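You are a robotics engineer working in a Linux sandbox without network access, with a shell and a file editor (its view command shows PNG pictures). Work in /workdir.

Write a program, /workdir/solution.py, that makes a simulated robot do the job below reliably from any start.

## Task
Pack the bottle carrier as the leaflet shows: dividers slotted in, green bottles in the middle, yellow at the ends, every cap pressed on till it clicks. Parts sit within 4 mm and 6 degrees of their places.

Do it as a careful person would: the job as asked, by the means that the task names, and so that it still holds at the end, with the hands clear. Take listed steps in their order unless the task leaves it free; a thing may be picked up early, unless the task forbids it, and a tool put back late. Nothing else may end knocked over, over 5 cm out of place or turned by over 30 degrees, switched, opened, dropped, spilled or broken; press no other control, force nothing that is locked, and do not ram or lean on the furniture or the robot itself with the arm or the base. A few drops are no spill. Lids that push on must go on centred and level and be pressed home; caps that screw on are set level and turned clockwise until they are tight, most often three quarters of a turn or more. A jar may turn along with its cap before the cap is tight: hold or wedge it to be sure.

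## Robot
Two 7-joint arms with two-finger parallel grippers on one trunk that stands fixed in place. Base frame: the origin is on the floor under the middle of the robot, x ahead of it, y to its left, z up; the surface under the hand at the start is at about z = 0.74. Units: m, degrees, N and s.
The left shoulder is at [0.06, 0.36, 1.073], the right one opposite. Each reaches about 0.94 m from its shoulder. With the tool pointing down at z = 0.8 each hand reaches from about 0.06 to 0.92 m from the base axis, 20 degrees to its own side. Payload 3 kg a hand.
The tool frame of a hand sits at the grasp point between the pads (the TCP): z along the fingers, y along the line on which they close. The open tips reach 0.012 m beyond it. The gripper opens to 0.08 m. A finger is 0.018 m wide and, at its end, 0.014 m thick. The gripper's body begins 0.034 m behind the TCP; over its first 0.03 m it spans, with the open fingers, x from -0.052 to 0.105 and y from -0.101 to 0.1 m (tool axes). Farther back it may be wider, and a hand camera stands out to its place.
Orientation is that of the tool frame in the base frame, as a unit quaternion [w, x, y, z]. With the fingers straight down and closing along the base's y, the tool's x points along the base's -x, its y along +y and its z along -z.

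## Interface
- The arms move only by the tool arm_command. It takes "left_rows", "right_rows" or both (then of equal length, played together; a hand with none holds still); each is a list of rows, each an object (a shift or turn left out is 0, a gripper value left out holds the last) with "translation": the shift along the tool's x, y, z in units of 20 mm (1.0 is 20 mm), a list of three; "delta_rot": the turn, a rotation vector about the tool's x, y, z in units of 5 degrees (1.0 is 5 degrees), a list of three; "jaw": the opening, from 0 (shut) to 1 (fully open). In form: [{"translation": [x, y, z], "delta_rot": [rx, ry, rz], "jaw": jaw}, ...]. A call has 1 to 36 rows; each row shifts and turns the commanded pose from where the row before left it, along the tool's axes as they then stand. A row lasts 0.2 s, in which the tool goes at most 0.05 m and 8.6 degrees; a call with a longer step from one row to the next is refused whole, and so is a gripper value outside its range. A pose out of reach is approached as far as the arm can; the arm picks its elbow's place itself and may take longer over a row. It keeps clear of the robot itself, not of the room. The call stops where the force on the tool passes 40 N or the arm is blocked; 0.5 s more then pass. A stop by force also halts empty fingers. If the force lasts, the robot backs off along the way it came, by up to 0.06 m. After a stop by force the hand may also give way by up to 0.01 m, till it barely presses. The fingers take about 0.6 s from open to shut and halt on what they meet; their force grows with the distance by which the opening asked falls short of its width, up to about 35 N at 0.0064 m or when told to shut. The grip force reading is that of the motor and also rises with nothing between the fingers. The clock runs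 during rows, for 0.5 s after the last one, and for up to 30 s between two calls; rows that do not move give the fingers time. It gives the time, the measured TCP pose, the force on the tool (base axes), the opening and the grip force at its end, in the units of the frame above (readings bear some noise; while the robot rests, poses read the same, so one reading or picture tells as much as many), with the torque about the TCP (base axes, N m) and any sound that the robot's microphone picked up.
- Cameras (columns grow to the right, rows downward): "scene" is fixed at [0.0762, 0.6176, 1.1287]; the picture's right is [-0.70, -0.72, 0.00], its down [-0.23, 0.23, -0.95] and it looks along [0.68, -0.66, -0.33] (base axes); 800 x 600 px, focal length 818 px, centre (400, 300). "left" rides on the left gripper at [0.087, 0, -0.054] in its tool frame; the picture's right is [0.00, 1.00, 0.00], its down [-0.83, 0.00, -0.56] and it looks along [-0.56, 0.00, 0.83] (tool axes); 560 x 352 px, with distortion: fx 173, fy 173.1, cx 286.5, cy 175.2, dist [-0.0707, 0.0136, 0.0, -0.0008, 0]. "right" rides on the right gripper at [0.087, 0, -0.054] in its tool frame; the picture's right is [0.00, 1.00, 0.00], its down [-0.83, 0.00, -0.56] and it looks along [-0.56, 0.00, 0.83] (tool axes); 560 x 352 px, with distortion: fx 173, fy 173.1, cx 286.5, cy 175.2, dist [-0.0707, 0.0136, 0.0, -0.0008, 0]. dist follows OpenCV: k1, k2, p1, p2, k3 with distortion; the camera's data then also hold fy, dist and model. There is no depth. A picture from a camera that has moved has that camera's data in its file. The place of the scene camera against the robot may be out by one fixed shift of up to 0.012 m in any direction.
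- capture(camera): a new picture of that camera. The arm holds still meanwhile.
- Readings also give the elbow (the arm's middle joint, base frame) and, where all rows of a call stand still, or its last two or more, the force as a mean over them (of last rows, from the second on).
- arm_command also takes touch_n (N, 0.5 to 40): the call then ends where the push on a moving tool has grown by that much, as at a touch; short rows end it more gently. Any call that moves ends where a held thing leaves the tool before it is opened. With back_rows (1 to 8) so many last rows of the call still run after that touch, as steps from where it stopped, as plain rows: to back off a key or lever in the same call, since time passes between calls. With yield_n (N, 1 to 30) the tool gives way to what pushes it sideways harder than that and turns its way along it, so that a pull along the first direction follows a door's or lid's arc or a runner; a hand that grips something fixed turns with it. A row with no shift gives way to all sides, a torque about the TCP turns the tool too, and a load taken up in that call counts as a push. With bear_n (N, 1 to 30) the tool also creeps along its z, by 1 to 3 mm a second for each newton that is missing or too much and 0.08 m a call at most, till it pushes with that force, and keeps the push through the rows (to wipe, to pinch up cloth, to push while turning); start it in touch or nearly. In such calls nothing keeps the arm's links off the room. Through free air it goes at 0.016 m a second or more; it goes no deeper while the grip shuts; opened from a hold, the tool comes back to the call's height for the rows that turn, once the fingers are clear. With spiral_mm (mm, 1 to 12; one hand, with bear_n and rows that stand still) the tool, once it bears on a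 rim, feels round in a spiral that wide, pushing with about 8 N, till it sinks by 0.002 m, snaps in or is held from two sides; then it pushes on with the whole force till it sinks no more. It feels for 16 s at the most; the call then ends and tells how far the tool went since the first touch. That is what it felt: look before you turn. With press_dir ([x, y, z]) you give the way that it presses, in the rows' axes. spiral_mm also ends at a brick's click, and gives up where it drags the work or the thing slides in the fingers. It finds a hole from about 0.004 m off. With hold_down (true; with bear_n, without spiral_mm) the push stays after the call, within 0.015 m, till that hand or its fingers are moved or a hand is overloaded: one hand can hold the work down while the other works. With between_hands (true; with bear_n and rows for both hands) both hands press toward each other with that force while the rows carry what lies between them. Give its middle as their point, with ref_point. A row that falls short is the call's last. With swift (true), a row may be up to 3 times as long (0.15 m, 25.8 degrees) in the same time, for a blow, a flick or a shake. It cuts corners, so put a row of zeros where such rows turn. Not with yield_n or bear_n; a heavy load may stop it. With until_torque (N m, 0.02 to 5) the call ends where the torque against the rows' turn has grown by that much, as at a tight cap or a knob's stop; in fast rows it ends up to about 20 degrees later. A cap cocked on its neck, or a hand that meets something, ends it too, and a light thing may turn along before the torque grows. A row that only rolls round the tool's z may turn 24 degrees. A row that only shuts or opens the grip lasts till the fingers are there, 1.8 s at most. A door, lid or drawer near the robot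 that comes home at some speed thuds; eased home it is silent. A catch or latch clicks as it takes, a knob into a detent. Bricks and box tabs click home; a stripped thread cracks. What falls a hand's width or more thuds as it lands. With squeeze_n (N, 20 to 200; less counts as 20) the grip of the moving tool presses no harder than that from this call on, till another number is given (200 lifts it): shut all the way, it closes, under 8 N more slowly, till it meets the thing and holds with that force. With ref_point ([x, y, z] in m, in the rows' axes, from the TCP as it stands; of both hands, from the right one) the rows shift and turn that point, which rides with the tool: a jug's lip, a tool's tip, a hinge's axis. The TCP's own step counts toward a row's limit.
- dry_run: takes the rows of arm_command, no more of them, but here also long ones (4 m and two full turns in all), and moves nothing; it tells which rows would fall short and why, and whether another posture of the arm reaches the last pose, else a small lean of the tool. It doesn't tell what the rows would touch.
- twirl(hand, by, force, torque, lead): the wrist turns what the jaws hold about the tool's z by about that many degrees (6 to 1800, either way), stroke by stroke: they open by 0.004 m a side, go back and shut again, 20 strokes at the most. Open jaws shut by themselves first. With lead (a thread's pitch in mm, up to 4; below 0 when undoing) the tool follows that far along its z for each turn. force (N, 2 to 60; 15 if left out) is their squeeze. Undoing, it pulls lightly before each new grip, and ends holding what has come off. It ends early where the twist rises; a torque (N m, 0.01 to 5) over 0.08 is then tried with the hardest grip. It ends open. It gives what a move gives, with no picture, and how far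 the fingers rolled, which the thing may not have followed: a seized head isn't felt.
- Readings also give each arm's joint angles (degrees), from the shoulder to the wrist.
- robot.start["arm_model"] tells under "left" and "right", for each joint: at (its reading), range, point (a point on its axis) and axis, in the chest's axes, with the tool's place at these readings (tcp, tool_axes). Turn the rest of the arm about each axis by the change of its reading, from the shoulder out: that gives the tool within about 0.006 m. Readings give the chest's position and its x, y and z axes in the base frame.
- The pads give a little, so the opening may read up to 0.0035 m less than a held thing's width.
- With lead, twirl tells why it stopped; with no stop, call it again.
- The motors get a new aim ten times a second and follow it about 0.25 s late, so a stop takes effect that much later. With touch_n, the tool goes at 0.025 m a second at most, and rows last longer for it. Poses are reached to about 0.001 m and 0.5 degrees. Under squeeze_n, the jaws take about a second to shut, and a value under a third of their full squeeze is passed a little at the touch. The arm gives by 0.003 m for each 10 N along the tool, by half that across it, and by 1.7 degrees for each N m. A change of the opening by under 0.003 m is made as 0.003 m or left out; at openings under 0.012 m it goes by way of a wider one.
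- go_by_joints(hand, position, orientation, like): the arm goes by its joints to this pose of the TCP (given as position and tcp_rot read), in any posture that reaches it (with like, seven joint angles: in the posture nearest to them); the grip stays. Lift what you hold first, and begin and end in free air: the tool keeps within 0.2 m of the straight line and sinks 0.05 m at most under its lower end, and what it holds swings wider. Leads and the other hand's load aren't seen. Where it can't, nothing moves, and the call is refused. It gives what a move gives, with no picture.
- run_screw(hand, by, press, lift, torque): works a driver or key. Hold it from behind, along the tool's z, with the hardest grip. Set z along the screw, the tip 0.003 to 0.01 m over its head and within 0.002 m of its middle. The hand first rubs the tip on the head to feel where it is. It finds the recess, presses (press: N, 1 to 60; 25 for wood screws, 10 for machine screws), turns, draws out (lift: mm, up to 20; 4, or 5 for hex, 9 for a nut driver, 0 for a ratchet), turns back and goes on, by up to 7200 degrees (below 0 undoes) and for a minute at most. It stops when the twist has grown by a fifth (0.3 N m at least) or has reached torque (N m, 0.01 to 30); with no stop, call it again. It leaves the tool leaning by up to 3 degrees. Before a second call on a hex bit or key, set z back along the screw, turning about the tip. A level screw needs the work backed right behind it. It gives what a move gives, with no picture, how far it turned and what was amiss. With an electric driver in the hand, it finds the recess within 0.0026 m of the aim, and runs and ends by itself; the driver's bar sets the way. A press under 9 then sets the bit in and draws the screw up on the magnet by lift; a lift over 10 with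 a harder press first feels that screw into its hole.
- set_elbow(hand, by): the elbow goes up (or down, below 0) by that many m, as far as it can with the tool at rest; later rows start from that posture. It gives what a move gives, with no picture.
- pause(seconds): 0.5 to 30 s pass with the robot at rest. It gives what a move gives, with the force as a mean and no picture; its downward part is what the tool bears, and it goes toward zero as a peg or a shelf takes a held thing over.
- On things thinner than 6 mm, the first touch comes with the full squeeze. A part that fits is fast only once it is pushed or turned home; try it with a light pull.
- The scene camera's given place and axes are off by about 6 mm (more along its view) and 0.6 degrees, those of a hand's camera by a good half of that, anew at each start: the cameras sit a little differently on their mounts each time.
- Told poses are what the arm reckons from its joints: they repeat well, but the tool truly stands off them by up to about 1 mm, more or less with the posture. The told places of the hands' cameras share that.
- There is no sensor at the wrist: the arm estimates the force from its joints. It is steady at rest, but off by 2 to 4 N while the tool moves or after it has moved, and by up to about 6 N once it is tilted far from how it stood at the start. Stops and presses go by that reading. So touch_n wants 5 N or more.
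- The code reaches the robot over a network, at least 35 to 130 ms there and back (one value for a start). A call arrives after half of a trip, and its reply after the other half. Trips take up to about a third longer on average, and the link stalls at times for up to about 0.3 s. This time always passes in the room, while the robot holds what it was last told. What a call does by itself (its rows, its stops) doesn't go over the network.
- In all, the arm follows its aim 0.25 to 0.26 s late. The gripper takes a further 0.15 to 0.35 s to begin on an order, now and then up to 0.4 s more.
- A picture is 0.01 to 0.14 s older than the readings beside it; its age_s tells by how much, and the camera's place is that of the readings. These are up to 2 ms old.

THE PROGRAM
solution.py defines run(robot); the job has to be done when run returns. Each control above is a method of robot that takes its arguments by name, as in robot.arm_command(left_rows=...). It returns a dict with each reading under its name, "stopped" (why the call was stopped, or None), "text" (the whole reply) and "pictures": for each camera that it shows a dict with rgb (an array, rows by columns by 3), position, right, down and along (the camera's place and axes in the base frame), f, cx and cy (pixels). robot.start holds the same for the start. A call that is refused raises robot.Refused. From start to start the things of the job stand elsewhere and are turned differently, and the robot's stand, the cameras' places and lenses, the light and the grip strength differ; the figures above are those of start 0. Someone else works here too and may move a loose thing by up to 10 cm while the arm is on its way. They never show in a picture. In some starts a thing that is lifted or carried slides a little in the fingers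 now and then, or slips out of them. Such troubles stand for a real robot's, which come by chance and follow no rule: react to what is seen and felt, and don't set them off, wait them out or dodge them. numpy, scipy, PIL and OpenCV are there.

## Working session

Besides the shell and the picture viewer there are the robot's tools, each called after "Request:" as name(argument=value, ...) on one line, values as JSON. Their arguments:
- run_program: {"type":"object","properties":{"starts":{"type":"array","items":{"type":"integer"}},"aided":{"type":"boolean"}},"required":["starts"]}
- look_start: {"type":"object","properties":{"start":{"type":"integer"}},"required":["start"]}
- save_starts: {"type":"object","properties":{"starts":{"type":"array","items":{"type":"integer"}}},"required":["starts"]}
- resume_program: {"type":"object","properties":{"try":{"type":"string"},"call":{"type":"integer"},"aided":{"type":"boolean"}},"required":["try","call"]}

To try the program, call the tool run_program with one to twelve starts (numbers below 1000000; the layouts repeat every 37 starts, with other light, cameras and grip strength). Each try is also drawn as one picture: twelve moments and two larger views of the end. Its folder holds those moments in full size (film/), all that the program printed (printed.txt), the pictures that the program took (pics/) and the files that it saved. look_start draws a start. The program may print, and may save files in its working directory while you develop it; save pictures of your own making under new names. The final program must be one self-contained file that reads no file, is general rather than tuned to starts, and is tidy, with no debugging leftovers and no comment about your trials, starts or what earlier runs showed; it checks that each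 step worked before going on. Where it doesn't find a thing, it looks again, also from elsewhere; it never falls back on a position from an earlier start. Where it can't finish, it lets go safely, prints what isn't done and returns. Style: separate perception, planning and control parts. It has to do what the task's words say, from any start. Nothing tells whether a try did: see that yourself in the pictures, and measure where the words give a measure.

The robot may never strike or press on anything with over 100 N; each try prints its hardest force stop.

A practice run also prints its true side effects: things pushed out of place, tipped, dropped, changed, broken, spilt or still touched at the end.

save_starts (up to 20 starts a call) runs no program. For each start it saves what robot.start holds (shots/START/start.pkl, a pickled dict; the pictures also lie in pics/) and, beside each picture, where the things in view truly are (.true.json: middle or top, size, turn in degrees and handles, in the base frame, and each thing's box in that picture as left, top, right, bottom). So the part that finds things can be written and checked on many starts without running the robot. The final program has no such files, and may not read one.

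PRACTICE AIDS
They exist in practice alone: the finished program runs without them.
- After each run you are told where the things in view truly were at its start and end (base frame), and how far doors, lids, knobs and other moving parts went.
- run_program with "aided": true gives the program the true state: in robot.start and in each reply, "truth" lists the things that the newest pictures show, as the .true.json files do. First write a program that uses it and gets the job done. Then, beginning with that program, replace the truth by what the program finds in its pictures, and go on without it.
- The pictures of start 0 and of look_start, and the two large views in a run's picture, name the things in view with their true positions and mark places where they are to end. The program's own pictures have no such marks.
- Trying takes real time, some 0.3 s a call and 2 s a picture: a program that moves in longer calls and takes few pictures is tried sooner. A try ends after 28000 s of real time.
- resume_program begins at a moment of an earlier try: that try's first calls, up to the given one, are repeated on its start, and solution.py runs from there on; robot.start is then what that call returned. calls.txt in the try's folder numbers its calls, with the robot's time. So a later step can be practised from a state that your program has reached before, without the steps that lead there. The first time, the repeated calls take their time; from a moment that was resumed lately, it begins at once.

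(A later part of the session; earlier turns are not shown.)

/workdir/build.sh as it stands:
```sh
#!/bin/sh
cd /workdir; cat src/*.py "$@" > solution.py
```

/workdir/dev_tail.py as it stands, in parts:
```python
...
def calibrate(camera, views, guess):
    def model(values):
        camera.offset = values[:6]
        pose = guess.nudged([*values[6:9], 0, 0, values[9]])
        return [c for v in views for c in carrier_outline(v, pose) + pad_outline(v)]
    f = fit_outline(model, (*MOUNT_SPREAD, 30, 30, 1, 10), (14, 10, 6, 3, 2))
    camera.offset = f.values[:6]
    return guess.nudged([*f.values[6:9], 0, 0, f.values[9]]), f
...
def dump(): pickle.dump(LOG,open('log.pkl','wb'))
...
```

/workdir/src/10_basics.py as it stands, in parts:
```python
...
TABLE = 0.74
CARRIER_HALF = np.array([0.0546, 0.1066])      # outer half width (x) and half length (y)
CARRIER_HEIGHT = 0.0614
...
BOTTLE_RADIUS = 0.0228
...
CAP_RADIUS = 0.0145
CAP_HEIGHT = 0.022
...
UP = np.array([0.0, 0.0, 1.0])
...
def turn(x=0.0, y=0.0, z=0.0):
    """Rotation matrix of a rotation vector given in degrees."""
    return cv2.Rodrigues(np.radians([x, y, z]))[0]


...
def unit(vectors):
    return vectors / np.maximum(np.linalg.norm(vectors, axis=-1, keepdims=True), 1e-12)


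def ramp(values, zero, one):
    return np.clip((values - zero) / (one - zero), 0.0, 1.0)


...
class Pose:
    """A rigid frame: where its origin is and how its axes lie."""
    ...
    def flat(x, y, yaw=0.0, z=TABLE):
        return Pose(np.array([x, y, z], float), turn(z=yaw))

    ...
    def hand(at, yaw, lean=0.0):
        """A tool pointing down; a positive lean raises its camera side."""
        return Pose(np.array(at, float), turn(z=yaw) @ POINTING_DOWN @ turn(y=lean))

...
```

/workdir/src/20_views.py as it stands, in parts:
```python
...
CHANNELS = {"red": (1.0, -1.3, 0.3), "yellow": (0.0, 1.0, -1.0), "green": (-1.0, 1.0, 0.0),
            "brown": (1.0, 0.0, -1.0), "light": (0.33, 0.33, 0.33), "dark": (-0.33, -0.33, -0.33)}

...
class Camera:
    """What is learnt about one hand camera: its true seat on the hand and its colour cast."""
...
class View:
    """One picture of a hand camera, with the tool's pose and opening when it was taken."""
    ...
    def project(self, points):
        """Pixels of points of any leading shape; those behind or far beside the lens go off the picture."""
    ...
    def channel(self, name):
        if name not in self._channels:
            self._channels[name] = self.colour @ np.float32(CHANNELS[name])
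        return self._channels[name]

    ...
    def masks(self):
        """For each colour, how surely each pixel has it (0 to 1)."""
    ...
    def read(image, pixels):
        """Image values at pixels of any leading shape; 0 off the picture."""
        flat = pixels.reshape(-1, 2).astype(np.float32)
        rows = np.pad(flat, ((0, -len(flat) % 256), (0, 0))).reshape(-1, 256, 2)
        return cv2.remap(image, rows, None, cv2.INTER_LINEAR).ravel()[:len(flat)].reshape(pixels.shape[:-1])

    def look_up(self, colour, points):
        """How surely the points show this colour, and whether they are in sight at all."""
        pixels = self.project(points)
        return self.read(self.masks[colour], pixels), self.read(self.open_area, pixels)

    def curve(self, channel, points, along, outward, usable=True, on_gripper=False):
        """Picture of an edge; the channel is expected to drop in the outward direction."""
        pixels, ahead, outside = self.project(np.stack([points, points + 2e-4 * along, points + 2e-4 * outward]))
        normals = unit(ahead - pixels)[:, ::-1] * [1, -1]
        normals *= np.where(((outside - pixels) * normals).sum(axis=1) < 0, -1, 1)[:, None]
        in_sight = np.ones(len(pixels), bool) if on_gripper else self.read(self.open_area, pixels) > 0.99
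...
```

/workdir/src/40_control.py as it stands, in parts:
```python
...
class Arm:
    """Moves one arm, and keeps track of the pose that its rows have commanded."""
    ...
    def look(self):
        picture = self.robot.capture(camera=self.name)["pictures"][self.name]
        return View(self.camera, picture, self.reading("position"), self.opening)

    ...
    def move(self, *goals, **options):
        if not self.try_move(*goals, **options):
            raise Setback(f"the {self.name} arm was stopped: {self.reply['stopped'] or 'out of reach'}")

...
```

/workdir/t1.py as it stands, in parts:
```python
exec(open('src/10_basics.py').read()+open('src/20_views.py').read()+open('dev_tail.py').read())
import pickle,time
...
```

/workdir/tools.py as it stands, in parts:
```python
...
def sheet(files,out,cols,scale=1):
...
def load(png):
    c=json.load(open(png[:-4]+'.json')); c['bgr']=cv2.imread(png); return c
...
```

```bash
cd /workdir; cut -c1-330 runs/012_start1/printed.txt
```

```text
   T 12 bottle cap [0.418, 0.046, 0.751] -67.0 0 [0.74, 0.762]
grip p [418.2  46.  755. ] F [ 0.8  1.2 -0.2] w 0.0289 []
   T 12 bottle cap [0.418, 0.046, 0.751] -67.0 0 [0.74, 0.762]
   T 12 bottle cap [0.418, 0.046, 0.947] -67.0 0 [0.936, 0.958]
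   T 9 refill bottle [0.579, -0.031, 0.813] 148.0 0 [0.744, 0.883]
   T 12 bottle cap [0.58, -0.031, 0.897] -67.0 0 [0.886, 0.908]
OFF (1, 0) False [ 0.5  0.6 -3.3] [0.2 0.2 0.3] None
   T 12 bottle cap [0.58, -0.03, 0.894] -67.0 0 [0.883, 0.905]
   T 9 refill bottle [0.579, -0.031, 0.813] 148.0 0 [0.744, 0.883]
   T 9 refill bottle [0.579, -0.031, 0.813] 148.0 0 [0.744, 0.883]
   T 12 bottle cap [0.579, -0.033, 0.897] -67.0 0 [0.886, 0.908]
OFF (0, -1.5) True [ -0.4  -0.4 -16.3] [0.  1.6 0. ] None
   T 12 bottle cap [0.578, -0.032, 0.881] -67.0 0 [0.87, 0.892]
   T 9 refill bottle [0.579, -0.031, 0.814] 148.0 0 [0.744, 0.883]
   T 9 refill bottle [0.579, -0.031, 0.814] 148.0 0 [0.744, 0.883]
   T 12 bottle cap [0.577, -0.031, 0.897] -67.0 0 [0.886, 0.908]
OFF (-2, 0) False [ 0.8  0.2 -4.7] [ 0.7 -0.1 -0.4] None
   T 12 bottle cap [0.578, -0.031, 0.893] -67.0 0 [0.882, 0.904]
   T 9 refill bottle [0.579, -0.031, 0.814] 148.0 0 [0.744, 0.883]
   T 9 refill bottle [0.579, -0.031, 0.813] 148.0 0 [0.744, 0.883]
   T 12 bottle cap [0.579, -0.029, 0.897] -67.0 0 [0.886, 0.908]
OFF (0, 2.5) False [ 0.9  0.2 -3.3] [-0.1  0.  -0.7] None
   T 12 bottle cap [0.579, -0.028, 0.894] -67.0 0 [0.883, 0.905]
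   T 9 refill bottle [0.579, -0.031, 0.813] 148.0 0 [0.744, 0.883]
   T 9 refill bottle [0.579, -0.031, 0.813] 148.0 0 [0.744, 0.883]
   T 12 bottle cap [0.582, -0.031, 0.897] -67.0 0 [0.886, 0.908]
OFF (3, 0) False [ 0.6  0.3 -3.5] [1.4 0.1 0.3] None
   T 12 bottle cap [0.582, -0.031, 0.894] -67.0 0 [0.883, 0.905]
   T 9 refill bottle [0.579, -0.031, 0.813] 148.0 0 [0.744, 0.883]
   T 9 refill bottle [0.579, -0.031, 0.813] 148.0 0 [0.744, 0.883]
   T 12 bottle cap [0.579, -0.035, 0.897] -66.0 0 [0.886, 0.908]
OFF (0, -4) False [ 0.3  0.  -3.2] [1.3 0.1 0.6] None
   T 12 bottle cap [0.579, -0.035, 0.894] -66.0 0 [0.883, 0.905]
   T 9 refill bottle [0.579, -0.031, 0.813] 148.0 0 [0.744, 0.883]
   T 9 refill bottle [0.579, -0.031, 0.813] 148.0 0 [0.744, 0.883]
   T 12 bottle cap [0.574, -0.031, 0.898] -66.0 0 [0.886, 0.909]
OFF (-5, 0) False [ 0.7  0.3 -3.3] [0.3 0.4 0.5] None
   T 12 bottle cap [0.575, -0.031, 0.894] -66.0 0 [0.883, 0.905]
   T 9 refill bottle [0.579, -0.031, 0.813] 148.0 0 [0.744, 0.883]
   T 9 refill bottle [0.579, -0.031, 0.813] 148.0 0 [0.744, 0.883]
   T 12 bottle cap [0.579, -0.031, 0.898] -66.0 0 [0.886, 0.909]
press p [579.6 -31.  881.2] F [ 0.5 -0.4  1.1] w 0.0287 ['heard: snap', "stopped in row 20 (right hand): the force on the tool changed by as much as was asked; the commanded pose now lies on the row's line, as far along as the tool got"]
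   T 12 bottle cap [0.58, -0.031, 0.877] -66.0 0 [0.866, 0.888]
   T 9 refill bottle [0.579, -0.031, 0.814] 148.0 0 [0.744, 0.883]
up p [578.8 -31.2 950.1] F [ 0.4  0.  -0.5] w 0.0398 []
   T 12 bottle cap [0.579, -0.031, 0.877] -66.0 0 [0.866, 0.888]
   T 9 refill bottle [0.579, -0.031, 0.813] 148.0 0 [0.744, 0.883]
   T 13 bottle cap [0.527, 0.166, 0.751] -153.0 0 [0.74, 0.762]
Traceback (most recent call last):
  File "solution.py", line 523, in run
    cap_scan(R,13,10,[],[2.5,0],bear_n=25,spiral_mm=5); dump()
    ~~~~~~~~^^^^^^^^^^^^^^^^^^^^^^^^^^^^^^^^^^^^^^^^^^
  File "solution.py", line 506, in cap_scan
    A.move(A.aim.at_height(0.95),g.at_height(0.95),opening=0.05); A.look(); A.move(g.at_height(0.81)); A.look(); A.settle(g); A.look(); A.set_opening(0); show(A,'grip'); tr(A,i)
                                                                                                                 ~~~~~~~~^^^
  File "solution.py", line 413, in settle
    self.move(goal.shifted(*(bias + 0.005 * UP)), goal.shifted(*bias), step=0.005)
    ~~~~~~~~~^^^^^^^^^^^^^^^^^^^^^^^^^^^^^^^^^^^^^^^^^^^^^^^^^^^^^^^^^^^^^^^^^^^^^
  File "solution.py", line 407, in move
    raise Setback(f"the {self.name} arm was stopped: {self.reply['stopped'] or 'out of reach'}")
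<run_path>.Setback: the right arm was stopped: stopped in row 2 (right hand): the force on the tool passed its limit at 43 N (the readings are from after the stop); the commanded pose is now the measured one
```

```bash
cd /workdir; cat > dv.py <<'EOF'
import glob,pickle,time,sys
exec(''.join(open(f).read() for f in sorted(glob.glob('/workdir/src/*.py'))))
from tools import sheet
np.set_printoptions(precision=2,suppress=True,linewidth=200)
def load_log(run):
    out=[]
    for h,p,pos,op,off,cast,truth in pickle.load(open(f'/workdir/runs/{run}/log.pkl','rb')):
        cam=Camera(p); cam.offset=off; cam.cast=cast
        v=View(cam,p,pos,op); v.truth=truth; v.hand=h; out.append(v)
    return out
def bgr(v): return v.picture['rgb'][...,::-1].copy()
def zoom(v,box=(180,130,400,310),s=3,curves=(),label=None):
    x0,y0,x1,y1=box
    im=cv2.resize(bgr(v)[y0:y1,x0:x1],None,fx=s,fy=s,interpolation=cv2.INTER_CUBIC)
    for c in curves:
        if c.view is not v: continue
        for p,u in zip(c.pixels,c.usable):
            q=(p-[x0,y0]+0.5)*s-0.5
            cv2.circle(im,(int(q[0]*8),int(q[1]*8)),8,(255,0,255) if u else (255,255,0),-1,cv2.LINE_AA,3)
    if label is not None: cv2.putText(im,str(label),(4,16),0,0.55,(255,0,0),2)
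    return im
EOF
ls runs/010_start1 runs/012_start1; python3 - <<'EOF'
exec(open('dv.py').read())
V=load_log('012_start1')
for i,v in enumerate(V[:16]): print(i,v.tool.at*1e3,v.opening)
sheet([zoom(V[i],(170,120,410,320),2,label=i) for i in (1,2,3,4,5,7,8,9,10,13,15,-1)],'tmp/a.png',3)
EOF
```

```text
runs/010_start1:
calls.txt
film
film.png
pics
printed.txt
solution.py

runs/012_start1:
calls.txt
film
film.png
log.pkl
pics
printed.txt
solution.py
0 [524.3 -81.7 949.7] 0.0405
1 [417.4  45.8 949.8] 0.0503
2 [417.9  46.2 809. ] 0.0503
3 [418.1  46.  754.9] 0.0503
4 [418.2  46.  755. ] 0.0289
5 [417.7  45.5 951.2] 0.0289
6 [417.7  45.5 951.2] 0.0289
7 [579.9 -31.2 915. ] 0.0289
8 [580.3 -30.7 901.1] 0.0289
9 [580.5 -30.4 898.2] 0.0289
10 [580.5 -30.4 898.2] 0.0289
11 [580.1 -30.7 914.2] 0.0289
12 [578.9 -32.8 914.7] 0.0289
13 [578.9 -32.7 901.4] 0.0289
14 [578.6 -32.9 885.2] 0.0289
15 [578.6 -32.9 885.2] 0.0289
```

View /workdir/tmp/a.png

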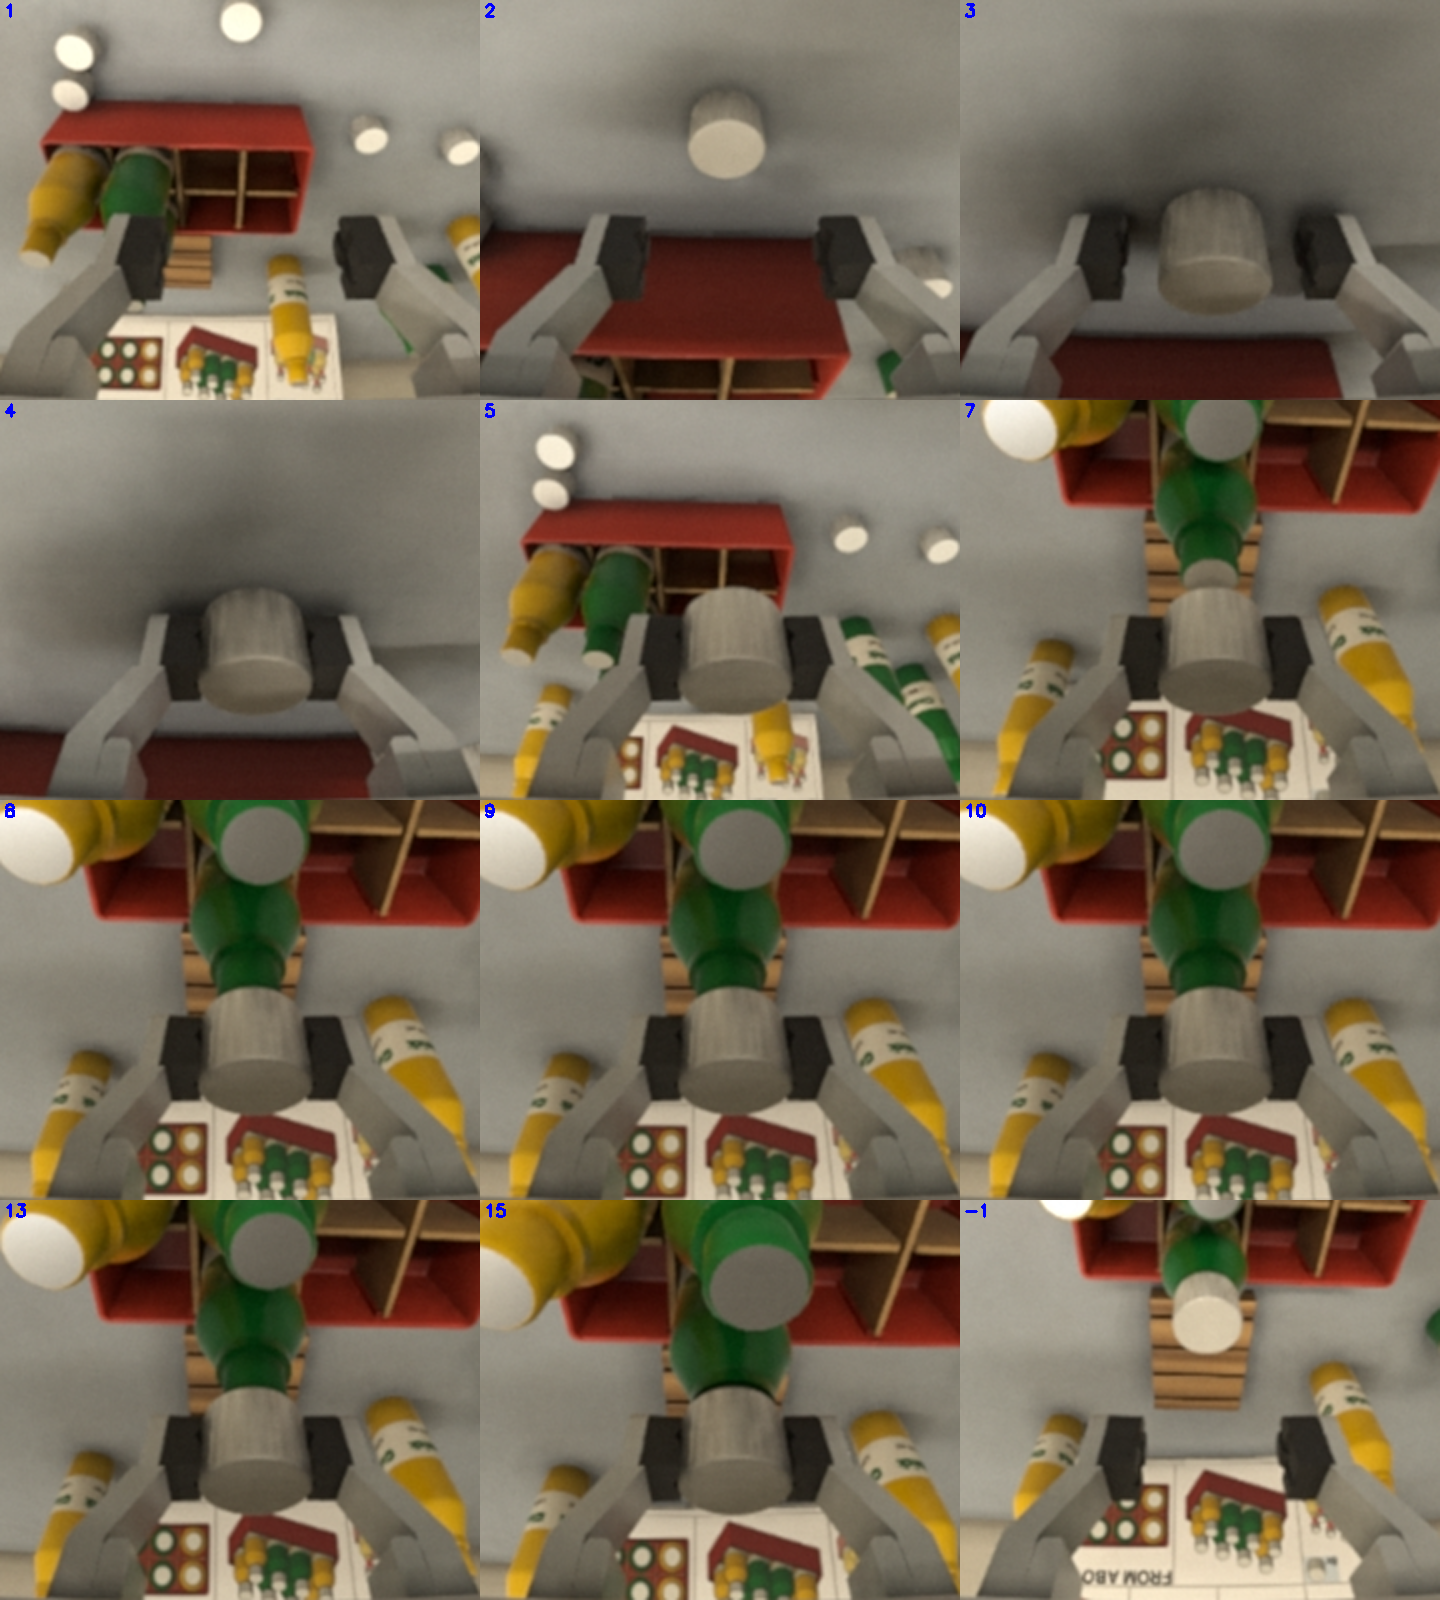

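```bash
cd /workdir; python3 - <<'EOF'
import json
for k in range(20):
    c=json.load(open(f'shots/{k}/pics/000_scene.json'))
    print(k,[round(v,2) for v in c['position']],[round(v,2) for v in c['along']],round(c['f']), end=' | ' if k%2==0 else '\n')
print(c.keys())
EOF
cat > src/22_search.py <<'EOF'
# ---- Searching the table top -------------------------------------------------------------

GRID_STEP = 0.003
GRID = np.stack(np.meshgrid(np.arange(0.24, 0.95, GRID_STEP), np.arange(-0.58, 0.58, GRID_STEP), 0.0,
                            indexing="ij"), axis=-1)[:, :, 0].astype(np.float32)


def colour_map(views, colour, height):
    """For each spot at this height over the table: how surely it lies inside a thing of this colour."""
    shown = seen = 0.0
    for view in views:
        own, plain, sight = view.from_above(height, view.masks[colour], view.masks["plain"], view.open_area)
        shown, seen = shown + sight * own, seen + sight * np.maximum(own, plain)
    return (shown / (seen + 0.3)) ** 2


def stencil(inside, yaw=0.0, reach=0.14):
    """Filter kernel that averages over the spots, given in a turned frame, for which inside(x, y) holds."""
    steps = np.arange(-round(reach / GRID_STEP), round(reach / GRID_STEP) + 1) * GRID_STEP
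    spots = np.stack(np.meshgrid(steps, steps, indexing="ij"), axis=-1) @ turn(z=yaw)[:2, :2]
    kernel = inside(spots[..., 0], spots[..., 1]).astype(np.float32)
    return kernel / kernel.sum()


def band(half, inner, outer, x0=0.0):
    """The strip round a rectangle, from inner to outer beyond its edge."""
    def inside(x, y):
        beyond = np.maximum(np.abs(x - x0) - half[0], np.abs(y) - half[1])
        return (beyond > inner) & (beyond <= outer)
    return inside


def ring(inner, outer):
    return stencil(lambda x, y: (np.hypot(x, y) >= inner) & (np.hypot(x, y) < outer), reach=outer)


def sweep(image, kernel):
    return cv2.filter2D(image, -1, kernel, borderType=cv2.BORDER_CONSTANT)


def best_pose(score_at, yaws):
    scores = np.array([score_at(yaw) for yaw in yaws])
    which, row, column = np.unravel_index(scores.argmax(), scores.shape)
    return Pose.flat(*GRID[row, column, :2], yaws[which]), float(scores.max())


def peaks(scores, least, apart):
    """Spots of the highest scores, best first."""
    scores, found = scores.copy(), []
    while scores.max() > least:
        spot = GRID[np.unravel_index(scores.argmax(), scores.shape)]
        found.append((Pose.flat(*spot[:2]), float(scores.max())))
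        scores[np.linalg.norm(GRID - spot, axis=-1) < apart] = 0
    return found


def search_carrier(views):
    red = colour_map(views, "red", CARRIER_HEIGHT - 0.002) + colour_map(views, "red", 0.01)
    return best_pose(lambda yaw: sweep(red / 2, stencil(band(CARRIER_HALF, -0.012, 0.0), yaw)
                                       - stencil(band(CARRIER_HALF, 0.0, 0.012), yaw)), range(-90, 90, 4))


def search_bottles(views, colour, floor=0.0):
    base, body, neck = (colour_map(views, colour, floor + height) for height in (0.012, 0.08, 0.128))
    disc, around = ring(0.0, BOTTLE_RADIUS - 0.004), ring(BOTTLE_RADIUS + 0.003, BOTTLE_RADIUS + 0.009)
    parts = (sweep(base, disc - 0.5 * around), sweep(body, disc - 0.5 * around),
             sweep(neck, ring(0.0, 0.009) - 0.5 * ring(0.014, 0.022)))
    return peaks(np.cbrt(np.prod(np.maximum(parts, 0), axis=0)), 0.1, 2 * BOTTLE_RADIUS - 0.006)


def search_caps(views, height=CAP_HEIGHT):
    """Spots where a plain disc at this height is brighter than what lies round it."""
    headings = [unit(np.array([np.cos(angle), np.sin(angle)])) for angle in np.arange(10) * np.pi / 5]
    inner, outer = ([stencil(lambda x, y: np.hypot(x - radius * dx, y - radius * dy) < 0.0035, reach=0.024)
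                     for dx, dy in headings] for radius in (0.009, 0.019))
    total = seen = 0.0
    for view in views:
        light, plain, sight = view.from_above(height, view.channel("blue"), view.masks["plain"], view.open_area)
        drops = np.sort([1 - sweep(light, out) / (sweep(light, within) + 0.05) for within, out in zip(inner, outer)], 0)
        weight = sweep(plain * sight, ring(0.0, CAP_RADIUS)) ** 4
        total, seen = total + weight * ramp(drops[1:4].mean(axis=0), 0.08, 0.25), seen + weight
    return peaks(total / (seen + 0.5), 0.1, 2 * CAP_RADIUS - 0.004)


EOF
python3 - <<'EOF'
s=open('src/20_views.py').read()
s=s.replace('''"brown": (1.0, 0.0, -1.0), "light"''','''"blue": (0.0, 0.0, 1.0), "brown": (1.0, 0.0, -1.0), "light"''')
s=s.replace('''    def look_up(self, colour, points):
        """How surely the points show this colour, and whether they are in sight at all."""
        pixels = self.project(points)
        return self.read(self.masks[colour], pixels), self.read(self.open_area, pixels)
''','''    def look_up(self, colour, points):
        """How surely the points show this colour, and whether they are in sight at all."""
        pixels = self.project(points)
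        return self.read(self.masks[colour], pixels), self.read(self.open_area, pixels)

    def from_above(self, height, *images):
        """The images redrawn on the search grid, for the plane at this height over the table."""
        pixels = self.project(GRID + (TABLE + height) * UP).astype(np.float32)
        return [cv2.remap(image, pixels, None, cv2.INTER_LINEAR) for image in images]
''')
open('src/20_views.py','w').write(s)
EOF
cat >> dv.py <<'EOF'
def start_views(k):
    S=pickle.load(open(f'/workdir/shots/{k}/start.pkl','rb'))
    V=[View(Camera(S['pictures'][h]),S['pictures'][h],S[h+'_position'],0.08) for h in ('left','right')]
    import json
    T={}
    for c in ('scene','left','right'):
        for x in json.load(open(f'/workdir/shots/{k}/pics/000_{c}.true.json')): T[tuple(x['centre'])]=x
    return V,list(T.values())
EOF
cat > t2.py <<'EOF'
exec(open('dv.py').read())
out={}
for k in range(20):
    V,T=start_views(k); t=time.time()
    c,s=search_carrier(V)
    B=[np.array(x['centre'][:2]) for x in T if 'refill' in x['name']]
    line=f'{k} car {c.xy} {c.yaw:.0f} {s:.2f}'
    for col in ('green','yellow'):
        f=search_bottles(V,col)
        line+=f' {col[0]}:'+' '.join(f'{s:.2f}/{min(np.linalg.norm(p.xy-b) for b in B)*1e3:.0f}' for p,s in f[:6])
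    f=search_caps(V)
    line+=' caps '+' '.join(f'{s:.2f}'[1:] for p,s in f[:10])
    out[k]=(c.xy,c.yaw,[p.xy for p,s in f[:8]],T)
    print(line,f'{time.time()-t:.1f}s')
pickle.dump(out,open('tmp/layouts.pkl','wb'))
EOF
python3 t2.py
```

```text
0 [0.08, 0.62, 1.13] [0.68, -0.66, -0.33] 818 | 1 [0.09, 0.7, 1.14] [0.6, -0.72, -0.35] 784
2 [0.05, 0.9, 1.37] [0.46, -0.78, -0.42] 824 | 3 [0.35, 0.75, 1.09] [0.36, -0.88, -0.31] 820
4 [0.4, -0.8, 1.25] [0.22, 0.85, -0.48] 682 | 5 [0.26, -0.76, 1.22] [0.34, 0.82, -0.46] 667
6 [0.47, -0.83, 1.14] [0.16, 0.93, -0.33] 760 | 7 [0.24, 0.72, 1.22] [0.35, -0.8, -0.49] 735
8 [0.13, -0.69, 1.16] [0.59, 0.74, -0.34] 719 | 9 [0.27, -0.75, 1.07] [0.39, 0.88, -0.27] 678
10 [0.06, -0.58, 1.21] [0.65, 0.66, -0.38] 732 | 11 [0.02, 0.7, 1.2] [0.69, -0.61, -0.38] 818
12 [0.07, 0.57, 1.18] [0.69, -0.62, -0.38] 756 | 13 [0.31, -0.85, 1.17] [0.34, 0.87, -0.36] 668
14 [-0.02, -0.61, 1.26] [0.7, 0.55, -0.45] 757 | 15 [0.28, -0.88, 1.15] [0.37, 0.85, -0.37] 781
16 [0.21, -0.6, 1.22] [0.48, 0.76, -0.43] 696 | 17 [0.36, 0.78, 1.22] [0.31, -0.82, -0.48] 711
18 [0.09, -0.58, 1.14] [0.65, 0.68, -0.32] 728 | 19 [0.15, 0.68, 1.09] [0.56, -0.79, -0.25] 824
dict_keys(['position', 'right', 'down', 'along', 'f', 'cx', 'cy', 'age_s'])Traceback (most recent call last):
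  File "/workdir/t2.py", line 4, in <module>
    V,T=start_views(k); t=time.time()
        ~~~~~~~~~~~^^^
  File "<string>", line 28, in start_views
TypeError: string indices must be integers, not 'str'
```

```bash
cd /workdir; sed -i "s/for x in json.load(open(f'\/workdir\/shots\/{k}\/pics\/000_{c}.true.json')): /for x in json.load(open(f'\/workdir\/shots\/{k}\/pics\/000_{c}.true.json'))['things']: /" dv.py; python3 t2.py
```

```text
Traceback (most recent call last):
  File "/workdir/t2.py", line 9, in <module>
    f=search_bottles(V,col)
  File "<string>", line 392, in search_bottles
ValueError: operands could not be broadcast together with shapes (13,13) (23,23) 
```

```bash
cd /workdir; sed -i 's/(np.hypot(x, y) < outer), reach=outer)/(np.hypot(x, y) < outer), reach=0.033)/' src/22_search.py; python3 t2.py
```

```text
0 car [ 0.69 -0.  ] -2 0.36 g:0.58/10 0.56/17 0.53/9 0.51/13 0.14/72 y:0.57/14 0.56/9 0.53/16 0.52/8 0.20/70 caps .80 .80 .80 .80 .80 .80 .80 .69 .62 .56 0.6s
1 car [0.64 0.  ] -2 0.37 g:0.53/12 0.47/6 0.46/6 0.42/9 0.23/54 0.14/54 y:0.57/7 0.52/4 0.43/9 0.42/8 caps .80 .80 .80 .80 .67 .67 .66 .62 .59 .56 0.5s
2 car [ 0.64 -0.05] -2 0.34 g:0.59/13 0.56/8 0.46/14 0.45/14 0.28/28 0.16/71 y:0.58/15 0.50/9 0.46/10 0.40/13 0.13/46 caps .80 .80 .80 .80 .80 .77 .67 .67 .62 .58 0.5s
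3 car [ 0.64 -0.  ] 2 0.37 g:0.50/5 0.49/6 0.43/7 0.26/61 0.25/7 0.18/86 y:0.53/5 0.43/8 0.40/4 0.36/8 caps .80 .80 .76 .67 .67 .67 .58 .55 .55 .50 0.6s
4 car [ 0.64 -0.  ] 2 0.36 g:0.53/8 0.43/8 0.36/7 0.31/4 0.12/33 0.11/46 y:0.42/7 0.40/16 0.37/7 0.36/12 0.22/29 caps .80 .80 .80 .79 .74 .67 .67 .64 .57 .57 0.6s
5 car [ 0.64 -0.01] 2 0.39 g:0.48/4 0.47/7 0.41/9 0.26/26 0.15/79 0.15/74 y:0.48/7 0.44/8 0.41/8 0.38/12 0.26/79 caps .80 .80 .80 .75 .72 .67 .67 .65 .62 .54 0.5s
6 car [0.64 0.  ] 2 0.40 g:0.50/3 0.42/9 0.39/8 0.35/6 0.15/35 y:0.49/9 0.44/7 0.43/9 0.41/8 0.19/38 0.13/74 caps .80 .80 .69 .67 .67 .67 .65 .58 .51 .51 0.5s
7 car [0.64 0.  ] 2 0.38 g:0.45/2 0.40/4 0.39/7 0.31/3 0.24/84 0.10/39 y:0.55/5 0.49/4 0.39/4 0.21/31 caps .80 .80 .69 .67 .67 .67 .67 .67 .62 .57 0.5s
8 car [ 0.64 -0.  ] 2 0.37 g:0.50/1 0.49/8 0.44/4 0.43/1 0.16/56 y:0.49/6 0.46/12 0.42/1 0.35/6 caps .80 .80 .80 .80 .80 .80 .67 .64 .56 .53 0.5s
9 car [ 0.64 -0.  ] -2 0.35 g:0.55/5 0.48/6 0.40/7 0.33/12 0.26/37 0.19/43 y:0.51/18 0.50/4 0.49/6 0.36/15 0.18/40 0.14/46 caps .80 .80 .80 .70 .68 .66 .59 .59 .56 .51 0.5s
10 car [0.64 0.  ] 2 0.44 g:0.48/9 0.44/6 0.43/10 0.34/8 y:0.45/8 0.38/9 0.34/7 0.33/8 0.14/78 0.10/69 caps .80 .79 .69 .67 .67 .67 .67 .61 .59 .55 0.5s
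11 car [0.64 0.1 ] -2 0.39 g:0.52/12 0.52/8 0.52/10 0.47/7 0.24/35 0.18/65 y:0.63/11 0.56/8 0.51/7 0.51/6 caps .80 .80 .80 .80 .80 .80 .69 .67 .67 .67 0.5s
12 car [0.64 0.  ] 2 0.38 g:0.49/11 0.49/12 0.48/9 0.42/7 0.13/42 0.11/69 y:0.58/12 0.53/10 0.50/9 0.47/9 0.14/69 caps .80 .80 .79 .79 .78 .67 .67 .64 .62 .59 0.5s
13 car [ 0.64 -0.05] -2 0.37 g:0.59/17 0.55/16 0.53/17 0.34/13 0.17/64 0.15/40 y:0.64/17 0.52/14 0.45/16 0.40/14 0.18/50 0.17/55 caps .80 .80 .80 .80 .77 .76 .66 .56 .54 .51 0.5s
14 car [ 0.64 -0.05] 2 0.38 g:0.40/4 0.37/11 0.36/5 0.31/6 0.13/50 y:0.46/6 0.44/10 0.31/7 0.27/6 caps .80 .80 .80 .78 .67 .58 .48 .47 .44 .42 0.5s
15 car [ 0.64 -0.1 ] -2 0.36 g:0.58/11 0.56/5 0.40/9 0.21/2 y:0.51/8 0.49/6 0.49/8 0.37/11 0.13/107 0.11/32 caps .80 .78 .73 .70 .67 .67 .67 .67 .67 .63 0.5s
16 car [0.64 0.1 ] -2 0.44 g:0.49/12 0.45/13 0.44/7 0.44/6 0.23/88 y:0.51/6 0.51/12 0.39/5 0.36/5 0.21/57 0.21/58 caps .80 .80 .80 .80 .71 .67 .67 .67 .62 .61 0.6s
17 car [0.64 0.  ] -2 0.42 g:0.56/6 0.47/6 0.47/12 0.43/12 0.12/63 y:0.55/7 0.54/13 0.47/11 0.45/8 0.21/19 caps .80 .80 .80 .80 .80 .72 .67 .67 .64 .62 0.6s
18 car [0.69 0.05] -2 0.29 g:0.55/8 0.54/7 0.51/6 0.39/13 0.37/24 0.19/84 y:0.58/5 0.58/9 0.46/7 0.16/42 caps .80 .80 .80 .67 .67 .67 .64 .60 .60 .60 0.6s
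19 car [ 0.64 -0.  ] -2 0.39 g:0.52/8 0.48/8 0.47/14 0.45/9 0.15/67 0.12/59 y:0.58/6 0.49/12 0.46/7 0.44/10 0.22/34 0.14/62 caps .80 .80 .80 .80 .80 .80 .80 .79 .65 .62 0.6s
```

```bash
cd /workdir; cat > e4.py <<'EOF'
def run(robot):
    L,R=Arm(robot,'left'),Arm(robot,'right')
    V=[L.look(),R.look()]
    c,s=search_carrier(V)
    for A,B in ((L,R),(R,L)):
        B.move(Pose.hand([0.42,0.33*B.side,1.05],0))
        A.move(Pose.hand(c.at+[0.06,0,0.23],0)); v1=A.look()
        c2,s=search_carrier([v1]); print(c.xy,c2.xy,c2.yaw)
        A.move(Pose.hand(c.at+[0.0,-0.02*A.side,0.22],-90*A.side)); v2=A.look()
        c3,s=search_carrier([v1,v2])
        c,f=calibrate(A.camera,[v1,v2],c3); print('cal %.2f'%f.support,f.values[:9],c.at*1e3,'%.1f'%c.yaw)
        for x,y,z in ((0.74,0.2,1.03),(0.70,0.40,1.03),(0.42,0.33,1.05)):
            A.move(Pose.hand([x,y*A.side,z],0)); A.look()
    dump()
EOF
./build.sh dev_tail.py e4.py
```

```text
(no output)
```

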